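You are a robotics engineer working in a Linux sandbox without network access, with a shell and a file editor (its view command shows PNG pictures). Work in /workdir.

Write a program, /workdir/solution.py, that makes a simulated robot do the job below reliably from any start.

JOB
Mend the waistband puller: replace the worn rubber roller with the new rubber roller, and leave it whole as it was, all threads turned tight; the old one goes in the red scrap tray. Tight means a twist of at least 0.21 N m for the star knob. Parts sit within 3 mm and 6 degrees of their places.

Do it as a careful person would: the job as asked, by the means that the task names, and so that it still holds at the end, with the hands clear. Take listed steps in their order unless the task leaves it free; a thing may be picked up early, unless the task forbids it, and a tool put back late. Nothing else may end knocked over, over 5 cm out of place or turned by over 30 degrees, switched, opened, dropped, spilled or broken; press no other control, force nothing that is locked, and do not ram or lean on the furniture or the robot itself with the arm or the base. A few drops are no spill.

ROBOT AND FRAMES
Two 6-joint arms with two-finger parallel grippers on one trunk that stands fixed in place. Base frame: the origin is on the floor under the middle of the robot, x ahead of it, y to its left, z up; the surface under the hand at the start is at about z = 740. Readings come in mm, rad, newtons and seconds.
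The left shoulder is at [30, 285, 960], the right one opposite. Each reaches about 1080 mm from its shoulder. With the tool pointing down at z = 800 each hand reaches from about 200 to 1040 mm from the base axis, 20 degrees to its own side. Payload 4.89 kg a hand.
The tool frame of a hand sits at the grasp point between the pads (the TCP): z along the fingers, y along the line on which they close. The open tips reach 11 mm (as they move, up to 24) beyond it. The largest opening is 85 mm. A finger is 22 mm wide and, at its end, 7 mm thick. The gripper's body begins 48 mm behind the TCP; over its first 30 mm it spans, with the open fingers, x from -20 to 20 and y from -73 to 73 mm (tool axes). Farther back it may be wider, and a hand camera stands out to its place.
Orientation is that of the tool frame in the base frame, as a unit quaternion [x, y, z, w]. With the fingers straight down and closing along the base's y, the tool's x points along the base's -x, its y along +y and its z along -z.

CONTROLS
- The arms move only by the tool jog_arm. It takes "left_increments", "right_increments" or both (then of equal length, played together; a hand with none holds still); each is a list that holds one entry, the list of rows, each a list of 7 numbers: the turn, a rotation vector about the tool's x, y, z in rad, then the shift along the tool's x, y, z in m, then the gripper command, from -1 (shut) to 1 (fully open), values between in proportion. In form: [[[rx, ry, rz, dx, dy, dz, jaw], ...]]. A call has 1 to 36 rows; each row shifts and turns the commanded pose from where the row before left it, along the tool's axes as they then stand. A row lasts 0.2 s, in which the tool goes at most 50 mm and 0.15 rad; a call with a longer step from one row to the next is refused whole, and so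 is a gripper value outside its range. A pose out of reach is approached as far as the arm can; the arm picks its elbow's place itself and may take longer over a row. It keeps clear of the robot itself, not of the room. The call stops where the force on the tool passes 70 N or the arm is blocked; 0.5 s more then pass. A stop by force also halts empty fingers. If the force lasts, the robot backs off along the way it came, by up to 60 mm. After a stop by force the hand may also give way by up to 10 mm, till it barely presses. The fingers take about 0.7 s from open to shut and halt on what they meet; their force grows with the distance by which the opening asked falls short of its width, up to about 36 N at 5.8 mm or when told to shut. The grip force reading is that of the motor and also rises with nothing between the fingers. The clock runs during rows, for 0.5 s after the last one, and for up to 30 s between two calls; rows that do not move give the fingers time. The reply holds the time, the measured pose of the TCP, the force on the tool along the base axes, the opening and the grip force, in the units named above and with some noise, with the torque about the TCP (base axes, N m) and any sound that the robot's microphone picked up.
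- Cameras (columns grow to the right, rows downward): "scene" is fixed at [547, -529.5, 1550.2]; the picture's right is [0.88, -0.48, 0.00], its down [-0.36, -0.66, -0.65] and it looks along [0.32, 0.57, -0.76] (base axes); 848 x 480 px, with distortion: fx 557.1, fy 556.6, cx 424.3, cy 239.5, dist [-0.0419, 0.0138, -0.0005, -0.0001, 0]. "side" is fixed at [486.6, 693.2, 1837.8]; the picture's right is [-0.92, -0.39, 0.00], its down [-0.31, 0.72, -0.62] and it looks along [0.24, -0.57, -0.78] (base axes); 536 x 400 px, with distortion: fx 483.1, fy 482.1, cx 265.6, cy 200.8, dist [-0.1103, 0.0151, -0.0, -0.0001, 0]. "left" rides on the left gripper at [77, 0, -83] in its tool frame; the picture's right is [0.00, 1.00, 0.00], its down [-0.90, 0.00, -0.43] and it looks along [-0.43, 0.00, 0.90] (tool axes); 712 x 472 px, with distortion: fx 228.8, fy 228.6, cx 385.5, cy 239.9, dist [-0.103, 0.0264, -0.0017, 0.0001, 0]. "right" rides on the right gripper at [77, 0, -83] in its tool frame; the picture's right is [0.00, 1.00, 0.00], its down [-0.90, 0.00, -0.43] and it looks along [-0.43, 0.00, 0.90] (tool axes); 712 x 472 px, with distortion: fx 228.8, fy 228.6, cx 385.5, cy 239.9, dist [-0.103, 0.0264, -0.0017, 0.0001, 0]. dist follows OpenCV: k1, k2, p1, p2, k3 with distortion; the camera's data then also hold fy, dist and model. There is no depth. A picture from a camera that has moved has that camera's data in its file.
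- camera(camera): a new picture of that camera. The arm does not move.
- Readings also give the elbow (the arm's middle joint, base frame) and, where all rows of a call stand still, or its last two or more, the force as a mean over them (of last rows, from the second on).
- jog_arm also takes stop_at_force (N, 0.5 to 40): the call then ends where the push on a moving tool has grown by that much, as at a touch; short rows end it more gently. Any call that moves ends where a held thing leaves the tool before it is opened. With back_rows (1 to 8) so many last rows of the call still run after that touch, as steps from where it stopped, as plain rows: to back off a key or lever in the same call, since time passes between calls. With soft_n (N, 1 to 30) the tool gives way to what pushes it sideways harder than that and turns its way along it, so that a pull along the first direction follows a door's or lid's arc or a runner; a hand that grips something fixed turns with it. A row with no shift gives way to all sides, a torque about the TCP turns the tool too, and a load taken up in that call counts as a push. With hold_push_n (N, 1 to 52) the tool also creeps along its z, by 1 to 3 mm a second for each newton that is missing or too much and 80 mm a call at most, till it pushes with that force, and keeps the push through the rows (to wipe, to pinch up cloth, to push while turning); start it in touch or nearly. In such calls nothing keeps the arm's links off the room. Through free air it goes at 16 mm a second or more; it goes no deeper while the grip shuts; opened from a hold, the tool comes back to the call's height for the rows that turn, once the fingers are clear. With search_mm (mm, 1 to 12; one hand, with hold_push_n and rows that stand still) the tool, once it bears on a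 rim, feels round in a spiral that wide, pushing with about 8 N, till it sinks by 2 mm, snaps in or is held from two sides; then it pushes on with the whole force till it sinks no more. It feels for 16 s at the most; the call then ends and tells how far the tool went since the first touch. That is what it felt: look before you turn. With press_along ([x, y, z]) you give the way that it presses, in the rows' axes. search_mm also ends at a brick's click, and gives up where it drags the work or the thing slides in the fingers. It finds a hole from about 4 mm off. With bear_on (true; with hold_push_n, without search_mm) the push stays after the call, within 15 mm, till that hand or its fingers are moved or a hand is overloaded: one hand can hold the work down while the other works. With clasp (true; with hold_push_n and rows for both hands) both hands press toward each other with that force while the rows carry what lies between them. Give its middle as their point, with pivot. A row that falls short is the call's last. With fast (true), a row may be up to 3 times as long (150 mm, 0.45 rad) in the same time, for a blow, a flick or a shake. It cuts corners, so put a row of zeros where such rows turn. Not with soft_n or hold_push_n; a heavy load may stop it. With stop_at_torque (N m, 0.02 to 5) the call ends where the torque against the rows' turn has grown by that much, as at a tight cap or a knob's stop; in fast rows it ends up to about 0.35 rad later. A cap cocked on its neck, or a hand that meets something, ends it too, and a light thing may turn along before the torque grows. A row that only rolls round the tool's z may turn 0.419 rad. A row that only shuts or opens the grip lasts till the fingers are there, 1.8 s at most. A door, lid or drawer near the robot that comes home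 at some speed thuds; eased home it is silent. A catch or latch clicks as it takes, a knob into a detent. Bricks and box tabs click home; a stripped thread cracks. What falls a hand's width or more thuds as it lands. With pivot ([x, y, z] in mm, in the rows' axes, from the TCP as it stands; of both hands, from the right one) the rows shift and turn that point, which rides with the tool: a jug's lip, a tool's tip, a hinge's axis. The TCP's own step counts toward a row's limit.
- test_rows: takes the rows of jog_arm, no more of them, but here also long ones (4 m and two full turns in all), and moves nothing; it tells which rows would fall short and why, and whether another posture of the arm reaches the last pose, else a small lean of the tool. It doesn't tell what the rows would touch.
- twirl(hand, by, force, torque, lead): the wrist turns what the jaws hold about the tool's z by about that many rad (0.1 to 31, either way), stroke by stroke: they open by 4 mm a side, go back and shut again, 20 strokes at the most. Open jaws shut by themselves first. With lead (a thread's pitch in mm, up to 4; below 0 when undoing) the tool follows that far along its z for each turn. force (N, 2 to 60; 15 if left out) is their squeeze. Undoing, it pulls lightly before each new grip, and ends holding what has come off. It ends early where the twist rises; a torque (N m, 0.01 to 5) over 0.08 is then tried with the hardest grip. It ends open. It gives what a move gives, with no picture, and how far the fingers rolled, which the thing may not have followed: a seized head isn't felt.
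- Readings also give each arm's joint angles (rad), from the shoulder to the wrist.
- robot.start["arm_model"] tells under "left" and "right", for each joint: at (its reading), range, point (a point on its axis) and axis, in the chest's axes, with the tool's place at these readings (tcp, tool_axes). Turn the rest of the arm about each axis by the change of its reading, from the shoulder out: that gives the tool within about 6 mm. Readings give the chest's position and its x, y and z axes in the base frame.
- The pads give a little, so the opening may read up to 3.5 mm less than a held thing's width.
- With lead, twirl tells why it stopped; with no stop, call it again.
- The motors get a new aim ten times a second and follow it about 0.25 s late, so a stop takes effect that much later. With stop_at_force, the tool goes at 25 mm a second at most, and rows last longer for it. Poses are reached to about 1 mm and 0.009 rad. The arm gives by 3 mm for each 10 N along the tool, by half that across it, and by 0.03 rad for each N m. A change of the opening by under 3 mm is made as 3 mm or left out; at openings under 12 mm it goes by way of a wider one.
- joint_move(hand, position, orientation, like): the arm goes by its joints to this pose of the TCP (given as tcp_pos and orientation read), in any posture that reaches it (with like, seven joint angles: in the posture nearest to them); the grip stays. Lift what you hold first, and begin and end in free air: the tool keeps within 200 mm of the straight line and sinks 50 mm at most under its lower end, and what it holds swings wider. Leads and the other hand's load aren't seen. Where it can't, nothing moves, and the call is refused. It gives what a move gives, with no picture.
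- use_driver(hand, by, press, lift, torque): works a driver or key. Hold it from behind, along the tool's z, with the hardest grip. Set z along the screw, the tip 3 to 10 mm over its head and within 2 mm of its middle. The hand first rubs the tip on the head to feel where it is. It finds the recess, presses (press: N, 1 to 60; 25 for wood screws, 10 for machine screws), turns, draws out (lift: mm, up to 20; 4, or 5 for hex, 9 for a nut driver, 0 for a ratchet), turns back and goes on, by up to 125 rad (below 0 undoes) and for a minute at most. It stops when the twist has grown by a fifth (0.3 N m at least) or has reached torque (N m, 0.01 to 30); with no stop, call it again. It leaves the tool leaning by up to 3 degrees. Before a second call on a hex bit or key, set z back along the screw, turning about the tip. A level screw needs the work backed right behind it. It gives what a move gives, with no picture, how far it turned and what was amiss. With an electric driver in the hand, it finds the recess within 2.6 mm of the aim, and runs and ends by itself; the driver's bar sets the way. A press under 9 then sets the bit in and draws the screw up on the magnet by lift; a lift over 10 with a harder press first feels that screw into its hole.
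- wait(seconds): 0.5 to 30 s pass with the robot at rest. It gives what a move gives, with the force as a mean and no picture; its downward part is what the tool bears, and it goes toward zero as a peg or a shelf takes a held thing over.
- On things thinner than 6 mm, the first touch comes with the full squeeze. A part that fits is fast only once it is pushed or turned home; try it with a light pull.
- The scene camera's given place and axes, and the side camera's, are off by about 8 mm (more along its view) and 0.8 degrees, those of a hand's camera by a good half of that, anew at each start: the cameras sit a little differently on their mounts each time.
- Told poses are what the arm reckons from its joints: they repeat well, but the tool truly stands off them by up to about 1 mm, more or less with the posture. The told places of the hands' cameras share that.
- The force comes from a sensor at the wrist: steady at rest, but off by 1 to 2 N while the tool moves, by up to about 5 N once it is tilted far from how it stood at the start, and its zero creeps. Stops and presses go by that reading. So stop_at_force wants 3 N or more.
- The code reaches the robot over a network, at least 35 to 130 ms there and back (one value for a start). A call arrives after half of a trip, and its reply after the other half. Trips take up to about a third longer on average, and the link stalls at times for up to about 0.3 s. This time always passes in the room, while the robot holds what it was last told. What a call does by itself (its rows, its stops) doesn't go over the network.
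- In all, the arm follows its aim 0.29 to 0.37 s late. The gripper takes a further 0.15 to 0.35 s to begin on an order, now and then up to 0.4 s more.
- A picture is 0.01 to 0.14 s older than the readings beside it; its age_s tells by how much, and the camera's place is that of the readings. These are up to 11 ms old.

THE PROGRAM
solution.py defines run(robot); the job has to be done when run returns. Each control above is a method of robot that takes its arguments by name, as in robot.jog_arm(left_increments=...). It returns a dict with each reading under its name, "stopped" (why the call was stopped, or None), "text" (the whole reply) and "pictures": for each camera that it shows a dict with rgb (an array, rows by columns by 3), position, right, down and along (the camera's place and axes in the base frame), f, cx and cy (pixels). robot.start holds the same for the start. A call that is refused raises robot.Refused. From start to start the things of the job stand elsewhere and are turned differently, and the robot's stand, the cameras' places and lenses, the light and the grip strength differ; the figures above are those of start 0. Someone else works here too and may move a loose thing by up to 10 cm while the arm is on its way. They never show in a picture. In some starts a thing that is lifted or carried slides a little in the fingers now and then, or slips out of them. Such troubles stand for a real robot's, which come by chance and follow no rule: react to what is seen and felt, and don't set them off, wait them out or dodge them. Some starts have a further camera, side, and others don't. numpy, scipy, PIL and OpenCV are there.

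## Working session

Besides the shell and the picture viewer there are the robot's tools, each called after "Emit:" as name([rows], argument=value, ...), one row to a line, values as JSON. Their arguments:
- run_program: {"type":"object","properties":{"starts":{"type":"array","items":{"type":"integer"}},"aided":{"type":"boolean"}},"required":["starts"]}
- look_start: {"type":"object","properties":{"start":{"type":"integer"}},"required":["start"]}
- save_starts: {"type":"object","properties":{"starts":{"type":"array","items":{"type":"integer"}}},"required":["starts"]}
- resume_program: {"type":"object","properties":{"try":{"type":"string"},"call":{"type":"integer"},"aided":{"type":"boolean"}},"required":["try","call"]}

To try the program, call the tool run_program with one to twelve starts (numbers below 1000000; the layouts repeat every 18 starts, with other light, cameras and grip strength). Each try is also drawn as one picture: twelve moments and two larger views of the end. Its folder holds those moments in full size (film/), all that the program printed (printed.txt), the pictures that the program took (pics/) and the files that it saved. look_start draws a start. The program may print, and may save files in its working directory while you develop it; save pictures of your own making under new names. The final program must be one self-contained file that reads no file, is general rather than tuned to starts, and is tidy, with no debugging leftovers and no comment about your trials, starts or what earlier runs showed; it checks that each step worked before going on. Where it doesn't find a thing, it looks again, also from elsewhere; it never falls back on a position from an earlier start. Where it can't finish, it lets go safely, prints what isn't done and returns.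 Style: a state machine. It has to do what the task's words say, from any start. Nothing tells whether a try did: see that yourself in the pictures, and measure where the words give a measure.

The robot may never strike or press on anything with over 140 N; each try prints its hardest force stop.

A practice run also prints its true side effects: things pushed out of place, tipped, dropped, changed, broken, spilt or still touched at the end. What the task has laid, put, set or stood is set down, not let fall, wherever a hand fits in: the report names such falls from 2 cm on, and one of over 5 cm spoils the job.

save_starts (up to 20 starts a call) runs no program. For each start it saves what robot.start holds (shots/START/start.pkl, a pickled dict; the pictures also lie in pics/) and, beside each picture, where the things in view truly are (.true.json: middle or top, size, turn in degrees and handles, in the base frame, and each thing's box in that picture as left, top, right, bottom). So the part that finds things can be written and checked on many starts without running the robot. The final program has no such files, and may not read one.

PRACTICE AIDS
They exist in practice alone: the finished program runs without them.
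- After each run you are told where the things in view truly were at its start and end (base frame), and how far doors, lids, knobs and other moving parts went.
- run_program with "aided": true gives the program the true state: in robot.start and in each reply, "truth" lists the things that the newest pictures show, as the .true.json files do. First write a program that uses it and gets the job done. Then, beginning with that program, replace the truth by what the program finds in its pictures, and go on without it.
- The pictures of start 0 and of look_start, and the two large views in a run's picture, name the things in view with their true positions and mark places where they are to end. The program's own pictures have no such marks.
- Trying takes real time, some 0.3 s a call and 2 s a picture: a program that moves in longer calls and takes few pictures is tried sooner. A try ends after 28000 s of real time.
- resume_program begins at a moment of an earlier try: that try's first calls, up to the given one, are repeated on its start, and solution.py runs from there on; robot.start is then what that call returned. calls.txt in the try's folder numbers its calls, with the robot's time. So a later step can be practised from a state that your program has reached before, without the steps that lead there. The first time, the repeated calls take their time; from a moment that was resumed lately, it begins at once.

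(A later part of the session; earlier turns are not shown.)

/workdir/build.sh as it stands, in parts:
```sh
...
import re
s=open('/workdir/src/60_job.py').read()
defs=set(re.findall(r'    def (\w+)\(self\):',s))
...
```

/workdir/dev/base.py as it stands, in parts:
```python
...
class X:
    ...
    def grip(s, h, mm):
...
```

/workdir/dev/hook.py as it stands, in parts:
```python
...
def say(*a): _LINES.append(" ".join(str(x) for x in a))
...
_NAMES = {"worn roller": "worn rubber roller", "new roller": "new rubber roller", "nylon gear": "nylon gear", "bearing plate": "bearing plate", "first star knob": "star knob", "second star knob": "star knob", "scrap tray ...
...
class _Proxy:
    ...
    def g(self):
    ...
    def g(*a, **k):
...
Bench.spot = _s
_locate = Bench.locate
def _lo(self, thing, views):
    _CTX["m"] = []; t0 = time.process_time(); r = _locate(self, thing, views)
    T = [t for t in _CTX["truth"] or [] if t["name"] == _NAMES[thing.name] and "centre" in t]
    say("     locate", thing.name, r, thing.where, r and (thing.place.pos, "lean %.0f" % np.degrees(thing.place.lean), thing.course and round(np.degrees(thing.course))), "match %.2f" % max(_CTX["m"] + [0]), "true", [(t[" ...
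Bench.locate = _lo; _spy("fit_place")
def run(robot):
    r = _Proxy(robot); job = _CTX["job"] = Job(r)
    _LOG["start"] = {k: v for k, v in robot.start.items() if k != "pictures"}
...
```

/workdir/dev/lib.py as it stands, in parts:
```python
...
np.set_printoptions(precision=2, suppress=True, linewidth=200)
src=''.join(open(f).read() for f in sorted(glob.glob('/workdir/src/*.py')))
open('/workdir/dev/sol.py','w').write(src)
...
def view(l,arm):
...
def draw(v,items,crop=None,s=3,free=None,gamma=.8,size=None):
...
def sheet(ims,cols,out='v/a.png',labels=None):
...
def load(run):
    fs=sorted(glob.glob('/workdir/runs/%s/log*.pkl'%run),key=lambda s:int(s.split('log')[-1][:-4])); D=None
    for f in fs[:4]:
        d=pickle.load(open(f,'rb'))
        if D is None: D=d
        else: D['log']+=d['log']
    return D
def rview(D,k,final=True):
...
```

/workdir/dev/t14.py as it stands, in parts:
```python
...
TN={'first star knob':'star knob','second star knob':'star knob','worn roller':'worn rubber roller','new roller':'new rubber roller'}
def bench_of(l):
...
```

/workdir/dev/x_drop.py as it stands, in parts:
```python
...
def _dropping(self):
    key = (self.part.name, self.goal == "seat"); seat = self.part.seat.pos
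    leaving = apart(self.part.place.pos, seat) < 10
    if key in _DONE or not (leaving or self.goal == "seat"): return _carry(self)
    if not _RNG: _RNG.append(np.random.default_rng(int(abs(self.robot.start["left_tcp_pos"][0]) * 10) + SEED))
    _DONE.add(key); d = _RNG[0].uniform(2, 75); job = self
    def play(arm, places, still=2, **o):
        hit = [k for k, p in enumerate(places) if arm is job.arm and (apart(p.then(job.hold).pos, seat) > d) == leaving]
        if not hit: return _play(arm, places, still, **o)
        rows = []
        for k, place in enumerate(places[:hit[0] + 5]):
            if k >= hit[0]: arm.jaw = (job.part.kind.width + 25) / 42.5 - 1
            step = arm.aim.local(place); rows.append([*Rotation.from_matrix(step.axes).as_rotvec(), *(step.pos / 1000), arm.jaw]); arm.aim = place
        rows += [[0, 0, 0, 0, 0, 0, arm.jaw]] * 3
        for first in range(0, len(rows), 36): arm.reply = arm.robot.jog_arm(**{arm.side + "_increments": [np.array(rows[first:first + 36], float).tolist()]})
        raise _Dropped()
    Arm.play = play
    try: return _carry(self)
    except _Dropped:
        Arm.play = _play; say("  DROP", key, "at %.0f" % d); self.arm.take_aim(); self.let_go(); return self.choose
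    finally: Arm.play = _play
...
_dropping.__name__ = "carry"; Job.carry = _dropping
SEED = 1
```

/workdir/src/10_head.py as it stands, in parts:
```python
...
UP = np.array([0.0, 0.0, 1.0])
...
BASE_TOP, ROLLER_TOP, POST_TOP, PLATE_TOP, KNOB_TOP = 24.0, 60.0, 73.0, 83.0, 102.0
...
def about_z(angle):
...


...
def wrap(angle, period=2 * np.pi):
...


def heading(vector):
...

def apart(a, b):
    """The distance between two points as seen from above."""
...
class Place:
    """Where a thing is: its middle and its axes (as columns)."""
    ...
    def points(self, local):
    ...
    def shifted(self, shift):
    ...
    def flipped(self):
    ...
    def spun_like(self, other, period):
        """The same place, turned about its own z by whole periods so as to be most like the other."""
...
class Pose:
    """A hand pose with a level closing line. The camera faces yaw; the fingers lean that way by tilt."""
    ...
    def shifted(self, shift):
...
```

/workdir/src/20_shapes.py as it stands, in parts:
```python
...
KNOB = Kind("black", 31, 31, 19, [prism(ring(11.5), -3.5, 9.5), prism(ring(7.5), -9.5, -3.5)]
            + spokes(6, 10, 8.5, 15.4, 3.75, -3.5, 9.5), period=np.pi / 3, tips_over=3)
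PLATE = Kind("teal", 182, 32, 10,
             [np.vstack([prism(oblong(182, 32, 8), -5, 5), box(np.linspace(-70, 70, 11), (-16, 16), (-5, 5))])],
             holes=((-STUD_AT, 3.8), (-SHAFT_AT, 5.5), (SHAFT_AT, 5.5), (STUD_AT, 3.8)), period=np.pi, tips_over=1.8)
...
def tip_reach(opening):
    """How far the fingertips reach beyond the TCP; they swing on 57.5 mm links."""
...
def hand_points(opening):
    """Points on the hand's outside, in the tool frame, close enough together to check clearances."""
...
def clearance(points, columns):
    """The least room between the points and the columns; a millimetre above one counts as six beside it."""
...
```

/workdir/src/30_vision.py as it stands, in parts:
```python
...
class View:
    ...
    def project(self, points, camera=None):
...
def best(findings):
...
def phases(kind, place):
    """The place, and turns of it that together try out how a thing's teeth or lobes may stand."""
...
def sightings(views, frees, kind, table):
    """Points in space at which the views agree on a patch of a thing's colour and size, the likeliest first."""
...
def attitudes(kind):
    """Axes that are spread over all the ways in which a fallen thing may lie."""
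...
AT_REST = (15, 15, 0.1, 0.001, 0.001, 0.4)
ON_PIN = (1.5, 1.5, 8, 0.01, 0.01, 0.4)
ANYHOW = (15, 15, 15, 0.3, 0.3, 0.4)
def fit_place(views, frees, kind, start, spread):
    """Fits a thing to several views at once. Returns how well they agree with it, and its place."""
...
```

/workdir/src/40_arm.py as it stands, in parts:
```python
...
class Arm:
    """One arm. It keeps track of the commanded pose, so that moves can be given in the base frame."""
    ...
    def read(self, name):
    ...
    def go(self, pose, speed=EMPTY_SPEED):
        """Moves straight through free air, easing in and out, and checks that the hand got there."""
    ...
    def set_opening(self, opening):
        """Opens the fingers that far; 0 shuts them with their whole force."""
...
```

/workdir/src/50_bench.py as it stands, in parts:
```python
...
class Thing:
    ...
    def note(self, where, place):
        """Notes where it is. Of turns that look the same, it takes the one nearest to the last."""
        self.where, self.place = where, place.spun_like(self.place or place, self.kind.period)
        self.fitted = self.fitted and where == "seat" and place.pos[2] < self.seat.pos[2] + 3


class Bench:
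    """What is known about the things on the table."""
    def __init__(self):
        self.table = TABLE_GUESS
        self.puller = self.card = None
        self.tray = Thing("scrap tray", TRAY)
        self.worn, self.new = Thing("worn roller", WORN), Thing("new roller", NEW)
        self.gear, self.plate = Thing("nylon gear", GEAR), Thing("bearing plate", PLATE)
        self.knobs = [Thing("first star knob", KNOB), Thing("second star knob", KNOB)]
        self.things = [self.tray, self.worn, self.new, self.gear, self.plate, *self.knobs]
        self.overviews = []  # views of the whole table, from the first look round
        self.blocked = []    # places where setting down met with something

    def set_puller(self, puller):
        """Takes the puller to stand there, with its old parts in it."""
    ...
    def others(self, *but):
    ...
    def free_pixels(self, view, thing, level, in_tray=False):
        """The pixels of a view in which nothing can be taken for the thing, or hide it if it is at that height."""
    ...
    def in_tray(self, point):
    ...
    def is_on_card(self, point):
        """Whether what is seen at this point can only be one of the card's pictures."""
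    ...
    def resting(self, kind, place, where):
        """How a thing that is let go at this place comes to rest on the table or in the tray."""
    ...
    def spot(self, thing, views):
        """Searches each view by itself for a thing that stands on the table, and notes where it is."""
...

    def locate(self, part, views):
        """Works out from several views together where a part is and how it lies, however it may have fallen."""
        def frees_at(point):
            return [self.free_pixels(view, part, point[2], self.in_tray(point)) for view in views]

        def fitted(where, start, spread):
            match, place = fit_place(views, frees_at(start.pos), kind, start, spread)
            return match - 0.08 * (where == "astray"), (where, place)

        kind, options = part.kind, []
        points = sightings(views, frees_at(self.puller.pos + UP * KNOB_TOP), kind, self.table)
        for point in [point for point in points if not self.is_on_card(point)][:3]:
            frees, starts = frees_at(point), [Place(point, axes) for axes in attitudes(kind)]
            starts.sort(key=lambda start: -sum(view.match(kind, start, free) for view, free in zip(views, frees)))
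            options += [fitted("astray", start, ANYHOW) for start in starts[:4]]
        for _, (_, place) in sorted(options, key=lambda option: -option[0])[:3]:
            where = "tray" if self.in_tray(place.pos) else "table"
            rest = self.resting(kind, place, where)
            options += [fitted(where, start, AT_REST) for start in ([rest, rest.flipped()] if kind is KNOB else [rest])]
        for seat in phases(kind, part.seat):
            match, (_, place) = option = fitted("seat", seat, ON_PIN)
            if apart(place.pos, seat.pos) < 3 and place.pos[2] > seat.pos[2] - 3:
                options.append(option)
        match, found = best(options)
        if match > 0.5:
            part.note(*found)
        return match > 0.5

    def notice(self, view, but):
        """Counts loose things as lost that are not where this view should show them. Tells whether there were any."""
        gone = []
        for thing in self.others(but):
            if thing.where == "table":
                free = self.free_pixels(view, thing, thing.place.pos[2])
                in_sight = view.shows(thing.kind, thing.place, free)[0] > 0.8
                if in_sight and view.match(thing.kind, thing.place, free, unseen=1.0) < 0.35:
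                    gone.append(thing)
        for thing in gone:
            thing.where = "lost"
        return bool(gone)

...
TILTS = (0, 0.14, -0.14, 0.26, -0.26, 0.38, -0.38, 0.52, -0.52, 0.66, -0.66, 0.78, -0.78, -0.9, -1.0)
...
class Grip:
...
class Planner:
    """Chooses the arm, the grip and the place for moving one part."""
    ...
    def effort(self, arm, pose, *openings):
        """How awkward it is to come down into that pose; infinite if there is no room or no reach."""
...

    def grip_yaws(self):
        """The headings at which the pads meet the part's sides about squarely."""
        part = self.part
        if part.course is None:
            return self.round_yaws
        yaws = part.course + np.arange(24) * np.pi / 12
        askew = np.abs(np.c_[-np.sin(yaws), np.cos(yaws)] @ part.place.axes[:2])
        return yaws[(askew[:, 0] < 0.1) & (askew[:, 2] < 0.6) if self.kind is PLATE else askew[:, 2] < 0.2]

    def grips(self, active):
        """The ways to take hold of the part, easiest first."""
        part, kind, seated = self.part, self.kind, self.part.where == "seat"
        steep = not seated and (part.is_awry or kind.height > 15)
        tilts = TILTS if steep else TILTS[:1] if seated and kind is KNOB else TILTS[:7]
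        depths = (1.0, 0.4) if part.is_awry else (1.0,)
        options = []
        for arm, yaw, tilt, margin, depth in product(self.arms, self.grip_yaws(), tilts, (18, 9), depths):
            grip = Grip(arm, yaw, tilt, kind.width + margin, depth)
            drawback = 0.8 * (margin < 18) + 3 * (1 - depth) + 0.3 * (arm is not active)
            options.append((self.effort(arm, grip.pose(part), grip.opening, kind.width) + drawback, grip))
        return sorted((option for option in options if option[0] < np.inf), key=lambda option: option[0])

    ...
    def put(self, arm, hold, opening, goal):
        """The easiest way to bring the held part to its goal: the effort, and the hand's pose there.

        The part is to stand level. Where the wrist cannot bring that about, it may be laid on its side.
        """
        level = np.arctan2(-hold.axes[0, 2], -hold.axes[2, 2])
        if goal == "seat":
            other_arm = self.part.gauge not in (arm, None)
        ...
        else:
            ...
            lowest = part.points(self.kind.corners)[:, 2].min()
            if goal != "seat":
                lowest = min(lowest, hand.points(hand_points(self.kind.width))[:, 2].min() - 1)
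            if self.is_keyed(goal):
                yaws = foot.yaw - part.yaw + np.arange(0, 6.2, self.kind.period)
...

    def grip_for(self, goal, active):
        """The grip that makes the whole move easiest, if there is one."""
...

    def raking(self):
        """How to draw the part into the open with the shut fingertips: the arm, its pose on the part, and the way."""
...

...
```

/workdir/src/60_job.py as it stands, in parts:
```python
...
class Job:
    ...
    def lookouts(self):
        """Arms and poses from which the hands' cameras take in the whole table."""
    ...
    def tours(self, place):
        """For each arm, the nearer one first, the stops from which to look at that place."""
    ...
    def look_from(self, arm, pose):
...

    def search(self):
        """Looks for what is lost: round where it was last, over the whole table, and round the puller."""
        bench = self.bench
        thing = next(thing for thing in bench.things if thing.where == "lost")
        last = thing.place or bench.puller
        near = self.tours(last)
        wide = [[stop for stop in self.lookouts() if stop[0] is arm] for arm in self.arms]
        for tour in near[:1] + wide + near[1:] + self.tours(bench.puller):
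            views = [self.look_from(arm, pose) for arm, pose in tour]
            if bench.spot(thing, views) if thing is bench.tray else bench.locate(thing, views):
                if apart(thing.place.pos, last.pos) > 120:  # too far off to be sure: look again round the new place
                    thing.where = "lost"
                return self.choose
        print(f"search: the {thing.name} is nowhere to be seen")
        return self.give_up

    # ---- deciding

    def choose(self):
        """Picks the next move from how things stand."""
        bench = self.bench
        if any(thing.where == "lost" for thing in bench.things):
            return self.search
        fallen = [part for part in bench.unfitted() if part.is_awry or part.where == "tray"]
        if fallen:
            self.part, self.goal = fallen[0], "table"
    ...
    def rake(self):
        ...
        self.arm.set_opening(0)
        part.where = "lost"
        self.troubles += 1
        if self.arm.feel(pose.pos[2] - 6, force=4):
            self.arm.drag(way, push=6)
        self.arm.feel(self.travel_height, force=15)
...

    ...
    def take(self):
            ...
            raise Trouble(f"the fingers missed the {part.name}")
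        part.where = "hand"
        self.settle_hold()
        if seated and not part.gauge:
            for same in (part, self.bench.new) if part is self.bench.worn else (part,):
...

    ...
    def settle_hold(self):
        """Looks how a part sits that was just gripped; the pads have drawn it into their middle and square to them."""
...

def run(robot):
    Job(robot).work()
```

```bash
cd /workdir && python3 - <<'E'
def sub(path, old, new):
    s=open(path).read(); assert s.count(old)==1, (path, s.count(old), old[:60])
    open(path,'w').write(s.replace(old,new))
def cut(path, a, b, new):
    s=open(path).read(); i=s.index(a); j=s.index(b,i) if b else len(s); open(path,'w').write(s[:i]+new+s[j:])
H,S,V,A,B,J=['/workdir/src/'+n for n in ('10_head.py','20_shapes.py','30_vision.py','40_arm.py','50_bench.py','60_job.py')]
sub(B,'''        self.where, self.place = where, place.spun_like(self.place or place, self.kind.period)
''','''        if self.kind is not KNOB and place.axes[2, 2] < 0:
            place = place.flipped()
        self.where, self.place = where, place.spun_like(self.place or place, self.kind.period)
''')
sub(B,'''        self.blocked = []    # places where setting down met with something
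''','''        self.blocked = []    # places where setting down met with something
        self.missed = []     # poses of the hand in which taking hold came to nothing
''')
cut(B,'    def locate','    def notice','''    def fit_to(self, views, part, start, spread):
        frees = [self.free_pixels(view, part, start.pos[2], self.in_tray(start.pos)) for view in views]
        return fit_place(views, frees, part.kind, start, spread)

    def locate(self, part, views):
        """Works out from several views together how a part lies, however it may have fallen.

        Returns how well that matches, and where the part is with its place.
        """
        kind, falls, options = part.kind, [], []
        frees = [self.free_pixels(view, part, self.table + KNOB_TOP, in_tray=True) for view in views]
        for point in [point for point in sightings(views, frees, kind, self.table) if not self.is_on_card(point)][:3]:
            frees = [self.free_pixels(view, part, point[2], self.in_tray(point)) for view in views]
            starts = [Place(point, axes) for axes in attitudes(kind)]
            starts.sort(key=lambda start: -sum(view.match(kind, start, free) for view, free in zip(views, frees)))
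            falls += [self.fit_to(views, part, start, ANYHOW) for start in starts[:5]]
        for match, place in sorted(falls, key=lambda fall: -fall[0])[:3]:
            options.append((match - 0.03, ("astray", place)))
            where = "tray" if self.in_tray(place.pos) else "table"
            rest = self.resting(kind, place, where)
            for start in (rest, rest.flipped()) if kind is KNOB else (rest,):
                match, place = self.fit_to(views, part, start, AT_REST)
                options.append((match, (where, place)))
        for start in phases(kind, part.seat):
            match, place = self.fit_to(views, part, start, ON_PIN)
            if apart(place.pos, start.pos) < 3 and place.pos[2] > start.pos[2] - 3:
                options.append((match + 0.03, ("seat", place)))
        return best(options)

    def recheck(self, views, fallen):
        """Counts those loose things as lost that a falling part may have knocked and that the views do not bear out."""
        for thing in self.others(fallen):
            if thing.where in ("table", "astray") and apart(thing.place.pos, fallen.place.pos) < 200:
                match, place = self.fit_to(views, thing, thing.place, AT_REST)
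                thing.note(thing.where if match > 0.7 else "lost", place if match > 0.7 else thing.place)

''')
sub(B,'''            drawback = 0.8 * (margin < 18) + 3 * (1 - depth) + 0.3 * (arm is not active)
            options.append((self.effort(arm, grip.pose(part), grip.opening, kind.width) + drawback, grip))
''','''            pose = grip.pose(part)
            misses = sum(apart(pose.pos, miss.pos) < 15 and abs(wrap(yaw - miss.yaw, np.pi)) < 0.5
                         for miss in self.bench.missed)
            drawback = 0.8 * (margin < 18) + 3 * (1 - depth) + 0.3 * (arm is not active) + 2 * misses
            options.append((self.effort(arm, pose, grip.opening, kind.width) + drawback, grip))
''')
sub(B,'''            if goal != "seat":
                lowest = min(lowest, hand.points(hand_points(self.kind.width))[:, 2].min() - 1)
''','''            if goal != "seat":
                lowest -= np.clip(lowest + 1 - hand.points(hand_points(self.kind.width))[:, 2].min(), 0, 4)
''')
cut(B,'    def raking',None,'''    def rake_ways(self):
        """The ways along which the part could be drawn, those first that leave it easiest to grip."""
        part, body = self.part, self.part.body
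        rest = self.bench.resting(self.kind, part.place, "table")
        room, options = min(clearance(body, self.columns) - 1, 2), []
        for yaw, length in product(self.round_yaws, (30, 60, 100)):
            way = length * about_z(yaw)[:, 0]
            knocks = np.mean([clearance(body + share * way, self.columns) < room for share in np.linspace(0.1, 1, 8)])
            moved = replace(part, where="table", place=rest.shifted(way))
            grips = [Grip(arm, grip_yaw, 0.0, self.kind.width + 18)
                     for arm in self.arms for grip_yaw in self.grip_yaws(moved)[::2]]
            ease = min((self.effort(grip.arm, grip.pose(moved), grip.opening) for grip in grips), default=np.inf)
            toppling = 0.0 if self.kind.can_lie else abs(way @ part.place.axes[:, 2]) / length
            options.append((min(ease, 6) + 8 * knocks + (length + way[0] / 2) / 100 - 4 * toppling, way))
        return [way for _, way in sorted(options, key=lambda option: option[0])]

    def raking(self):
        """How to draw the part into the open with the shut fingertips: the arm, its pose on the part, and the way."""
        body = self.part.body
        top = body[body[:, 2] > body[:, 2].max() - 2].mean(axis=0)
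        touches = []
        for arm, yaw, tilt in product(self.arms, self.round_yaws, TILTS[:11]):
            pose = Pose(top + UP * 11 * abs(np.sin(tilt)), yaw, tilt)
            pose = pose.shifted(-tip_reach(0) * pose.place.axes[:, 2])
            touches.append((self.effort(arm, pose, 0), arm, pose))
        touches = sorted((touch for touch in touches if touch[0] < np.inf), key=lambda touch: touch[0])
        for way, (_, arm, pose) in product(self.rake_ways(), touches[:40]):
            if all(self.effort(arm, pose.shifted(share * way), 0) < np.inf for share in (0.25, 0.5, 0.75, 1)):
                return arm, pose, way
        return None


''')
sub(B,'''    def grip_yaws(self):
        """The headings at which the pads meet the part's sides about squarely."""
        part = self.part
''','''    def grip_yaws(self, part):
        """The headings at which the pads meet the part's sides about squarely."""
''')
sub(B,'self.grip_yaws(), tilts','self.grip_yaws(part), tilts')
sub(B,'''for arm in self.arms for grip_yaw in self.grip_yaws(moved)[::2]]''','''for arm, grip_yaw in product(self.arms, self.grip_yaws(moved))]''')
cut(J,'    def search','    # ---- deciding','''    def search(self):
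        """Looks for what is lost: round where it was last, over the whole table, and round the puller."""
        bench = self.bench
        thing = next(thing for thing in bench.things if thing.where == "lost")
        last, views, (match, found) = thing.place or bench.puller, [], best([])
        near = self.tours(last)
        wide = [[stop for stop in self.lookouts() if stop[0] is arm] for arm in self.arms]
        for count, tour in enumerate(near + wide + self.tours(bench.puller)):
            views = [self.look_from(arm, pose) for arm, pose in tour]
            if thing is bench.tray:
                if bench.spot(thing, views):
                    return self.choose
                continue
            match, found = best([(match, found), bench.locate(thing, views)])
            if match > (0.5 if count else 0.82):
                thing.note(*found)
                if apart(thing.place.pos, last.pos) > 120:  # too far off to be sure: look again round the new place
                    thing.where = "lost"
                else:
                    bench.recheck(views, thing)
                return self.choose
        print(f"search: the {thing.name} is nowhere to be seen")
        return self.give_up

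''')
sub(J,'''        last, views, (match, found) = thing.place or bench.puller, [], best([])
''','''        last, match, found = thing.place or bench.puller, 0.0, None
''')
sub(J,'''        part.where = "lost"
        arm.set_opening(self.grip.opening)
        arm.go(pose''','''        part.where = "lost"
        self.bench.missed.append(pose)
        arm.set_opening(self.grip.opening)
        arm.go(pose''')
sub(J,'''        part.where = "hand"
        self.settle_hold()''','''        part.where = "hand"
        self.bench.missed.clear()
        self.settle_hold()''')
K='/workdir/dev/hook.py'
cut(K,'_locate = Bench.locate','def run(robot)','''_locate = Bench.locate
def _lo(self, thing, views):
    t0 = time.process_time(); r = _locate(self, thing, views); x = r[1] and replace(thing, where=r[1][0], place=r[1][1])
    T = [t for t in _CTX["truth"] or [] if t["name"] == _NAMES[thing.name] and "centre" in t]
    if T and x: T = [min(T, key=lambda t: apart(t["centre"], x.place.pos))]
    say("     locate", thing.name, "%.2f" % r[0], x and "%s %s lean %.0f/%s" % (x.where, x.place.pos.round(), np.degrees(x.place.lean), x.course and round(np.degrees(x.course))), "true", [(t["centre"], t["tilt"]) for t in T], "cpu %.0f" % (time.process_time() - t0)); return r
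Bench.locate = _lo
''')
X='/workdir/dev/x_drop.py'
sub(X,'d = _RNG[0].uniform(2, 75); job = self','d = _RNG[0].uniform(0, 50); job = self; more = _RNG[0].integers(1, 3)')
sub(X,'''        if not hit: return _play(arm, places, still, **o)
''','''        if not hit: return _play(arm, places, still, **o)
        if leaving and more == 2: hit[0] = max(hit[0] - 2, 0)
''')
sub(X,'places[:hit[0] + 5]','places[:hit[0] + (1 if more == 1 else 3)]')
sub(X,'SEED = 1','SEED = 2')
E
cat > dev/t18.py <<'E'
from lib import *
from t14 import bench_of,TN
run=sys.argv[1]; ks=[int(k) for k in sys.argv[2].split(',')]
D=load(run); l=D['log'][ks[-1]]; b=bench_of(l); part=[t for t in b.things if t.where=='lost'][0]
views=[rview(D,k) for k in ks]
fp=sol.fit_place
def spy(*a):
    r=fp(*a); print('  %.2f'%r[0], {AT_REST:'rest',ON_PIN:'pin',ANYHOW:'any'}[a[4]], r[1].pos.round(1), 'lean %.0f course %.0f'%(np.degrees(r[1].lean),np.degrees(heading(r[1].axes[:,2])))); return r
if len(sys.argv)>3: sol.fit_place=spy
t0=time.time(); m,f=b.locate(part,views)
if f: part.note(*f)
print(part.name,m,part.where,part.place.pos,np.degrees(part.place.lean),'cpu %.1f'%(time.time()-t0))
T=[t for k in ks for t in D['log'][k]['truth'] if t['name']==TN.get(part.name,part.name) and 'centre' in t][-2:]
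print([(t['centre'],t['yaw'],t['tilt']) for t in T])
pos=part.place.pos
def crop(v):
    im=draw(v,[(part.kind,part.place)],None,3,b.free_pixels(v,part,pos[2],b.in_tray(pos))); c=v.project(pos[None])[0]*3; h=330 if part.kind is PLATE else 200
    return cv2.resize(cv2.warpAffine(im,np.float32([[1,0,h-c[0]],[0,1,h-c[1]]]),(2*h,2*h)),(380,380),interpolation=cv2.INTER_AREA)
sheet([crop(v) for v in views],4)
E
sed -i 's/for f in fs\[:4\]/for f in fs/' dev/lib.py
cat > dev/t19.py <<'E'
# offline: plan for the situation at a logged picture (after locating)
from lib import *
from t14 import bench_of
def arms_of(D):
    r=types.SimpleNamespace(start=D['start']); return [Arm(r,'left'),Arm(r,'right')]
def setup(run,ks):
    D=load(run); l=D['log'][ks[-1]]; b=bench_of(l); b.overviews=[rview(D,0),rview(D,1)]
    part=[t for t in b.things if t.where=='lost'][0]; m,f=b.locate(part,[rview(D,k) for k in ks]); part.note(*f)
    return D,b,part,arms_of(D)
if __name__=='__main__':
    D,b,part,arms=setup(sys.argv[1],[int(k) for k in sys.argv[2].split(',')])
    print([(t.name,t.where,t.place.pos.round()) for t in b.things])
    p=Planner(b,arms,part); t0=time.time(); g=p.grip_for('table',arms[0]); print(g and (g.arm.side,np.degrees(g.yaw),g.tilt,g.opening,g.depth),len(p.grips(arms[0])),time.time()-t0)
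    t0=time.time(); r=p.raking(); print(r and (r[0].side,r[1],r[2]),time.time()-t0)
E
grep -n "picture" runs/017_start15/trace.txt | awk -F: '$1>556 && $1<566'; python3 - <<'E'
import re
L=open('/workdir/runs/017_start15/trace.txt').read().split('\n')
i=[k for k,l in enumerate(L) if l.startswith('SEARCH t=2084')][0]; print(L[i:i+6])
E
```

```text
560:     #520 picture 137
561:     #523 picture 138
562:     #526 picture 139
563:     #528 picture 140
['SEARCH t=2084 #535 bearing plate -> table', '     #540 picture 141', '     #542 picture 142', '     #545 picture 143', '     #547 picture 144', "     locate bearing plate True table (array([750.3,  54.7, 745.3]), 'lean 0', -93) match 0.99 true [([750.0, 55.0, 745.0], -93.0, 180)] cpu 6"]
```

```bash
cd /workdir && ls && ./build.sh dev dev/x_drop.py && python3 -c "import solution" && wc -l src/* && cat dev/x_drop.py && cat build.sh
```

```text
build.sh
data
dev
pics
runs
shots
solution.py
src
start0
v

['approach', 'carry', 'choose', 'finish', 'gauge', 'give_up', 'insert', 'inspect', 'lift', 'plan', 'rake', 'recover', 'release', 'screw', 'search', 'set_down', 'survey', 'take', 'test_tight', 'unscrew', 'verify']
1849 solution.py
  143 src/10_head.py
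  124 src/20_shapes.py
  376 src/30_vision.py
  173 src/40_arm.py
  409 src/50_bench.py
  495 src/60_job.py
 1720 total

_CTX.update(cap=9000, pics=420); Job.MOST_STEPS, Job.MOST_TROUBLES = 1200, 45
_DONE = set(); _carry = Job.carry; _play = Arm.play; _RNG = []
def _dropping(self):
    key = (self.part.name, self.goal == "seat"); seat = self.part.seat.pos
    leaving = apart(self.part.place.pos, seat) < 10
    if key in _DONE or not (leaving or self.goal == "seat"): return _carry(self)
    if not _RNG: _RNG.append(np.random.default_rng(int(abs(self.robot.start["left_tcp_pos"][0]) * 10) + SEED))
    _DONE.add(key); d = _RNG[0].uniform(0, 50); job = self; more = _RNG[0].integers(1, 3)
    def play(arm, places, still=2, **o):
        hit = [k for k, p in enumerate(places) if arm is job.arm and (apart(p.then(job.hold).pos, seat) > d) == leaving]
        if not hit: return _play(arm, places, still, **o)
        if leaving and more == 2: hit[0] = max(hit[0] - 2, 0)
        rows = []
        for k, place in enumerate(places[:hit[0] + (1 if more == 1 else 3)]):
            if k >= hit[0]: arm.jaw = (job.part.kind.width + 25) / 42.5 - 1
            step = arm.aim.local(place); rows.append([*Rotation.from_matrix(step.axes).as_rotvec(), *(step.pos / 1000), arm.jaw]); arm.aim = place
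        rows += [[0, 0, 0, 0, 0, 0, arm.jaw]] * 3
        for first in range(0, len(rows), 36): arm.reply = arm.robot.jog_arm(**{arm.side + "_increments": [np.array(rows[first:first + 36], float).tolist()]})
        raise _Dropped()
    Arm.play = play
    try: return _carry(self)
    except _Dropped:
        Arm.play = _play; say("  DROP", key, "at %.0f" % d); self.arm.take_aim(); self.let_go(); return self.choose
    finally: Arm.play = _play
class _Dropped(Exception): pass
_dropping.__name__ = "carry"; Job.carry = _dropping
SEED = 2
#!/bin/bash
# build.sh [dev]
cd /workdir
cat src/*.py > solution.py
if [ "$1" = dev ]; then
  echo; python3 - >> solution.py <<'P'
import re
s=open('/workdir/src/60_job.py').read()
defs=set(re.findall(r'    def (\w+)\(self\):',s))
st=sorted(n for n in defs if re.search(r'(return|else|state =) self\.%s\b(?![(.])'%n,s))
print('\n_STATES =',st)
P
  cat dev/hook.py >> solution.py
  [ -n "$2" ] && cat $2 >> solution.py
fi
python3 -c "import solution; print(getattr(solution,'_STATES',''))"; wc -l solution.py
```

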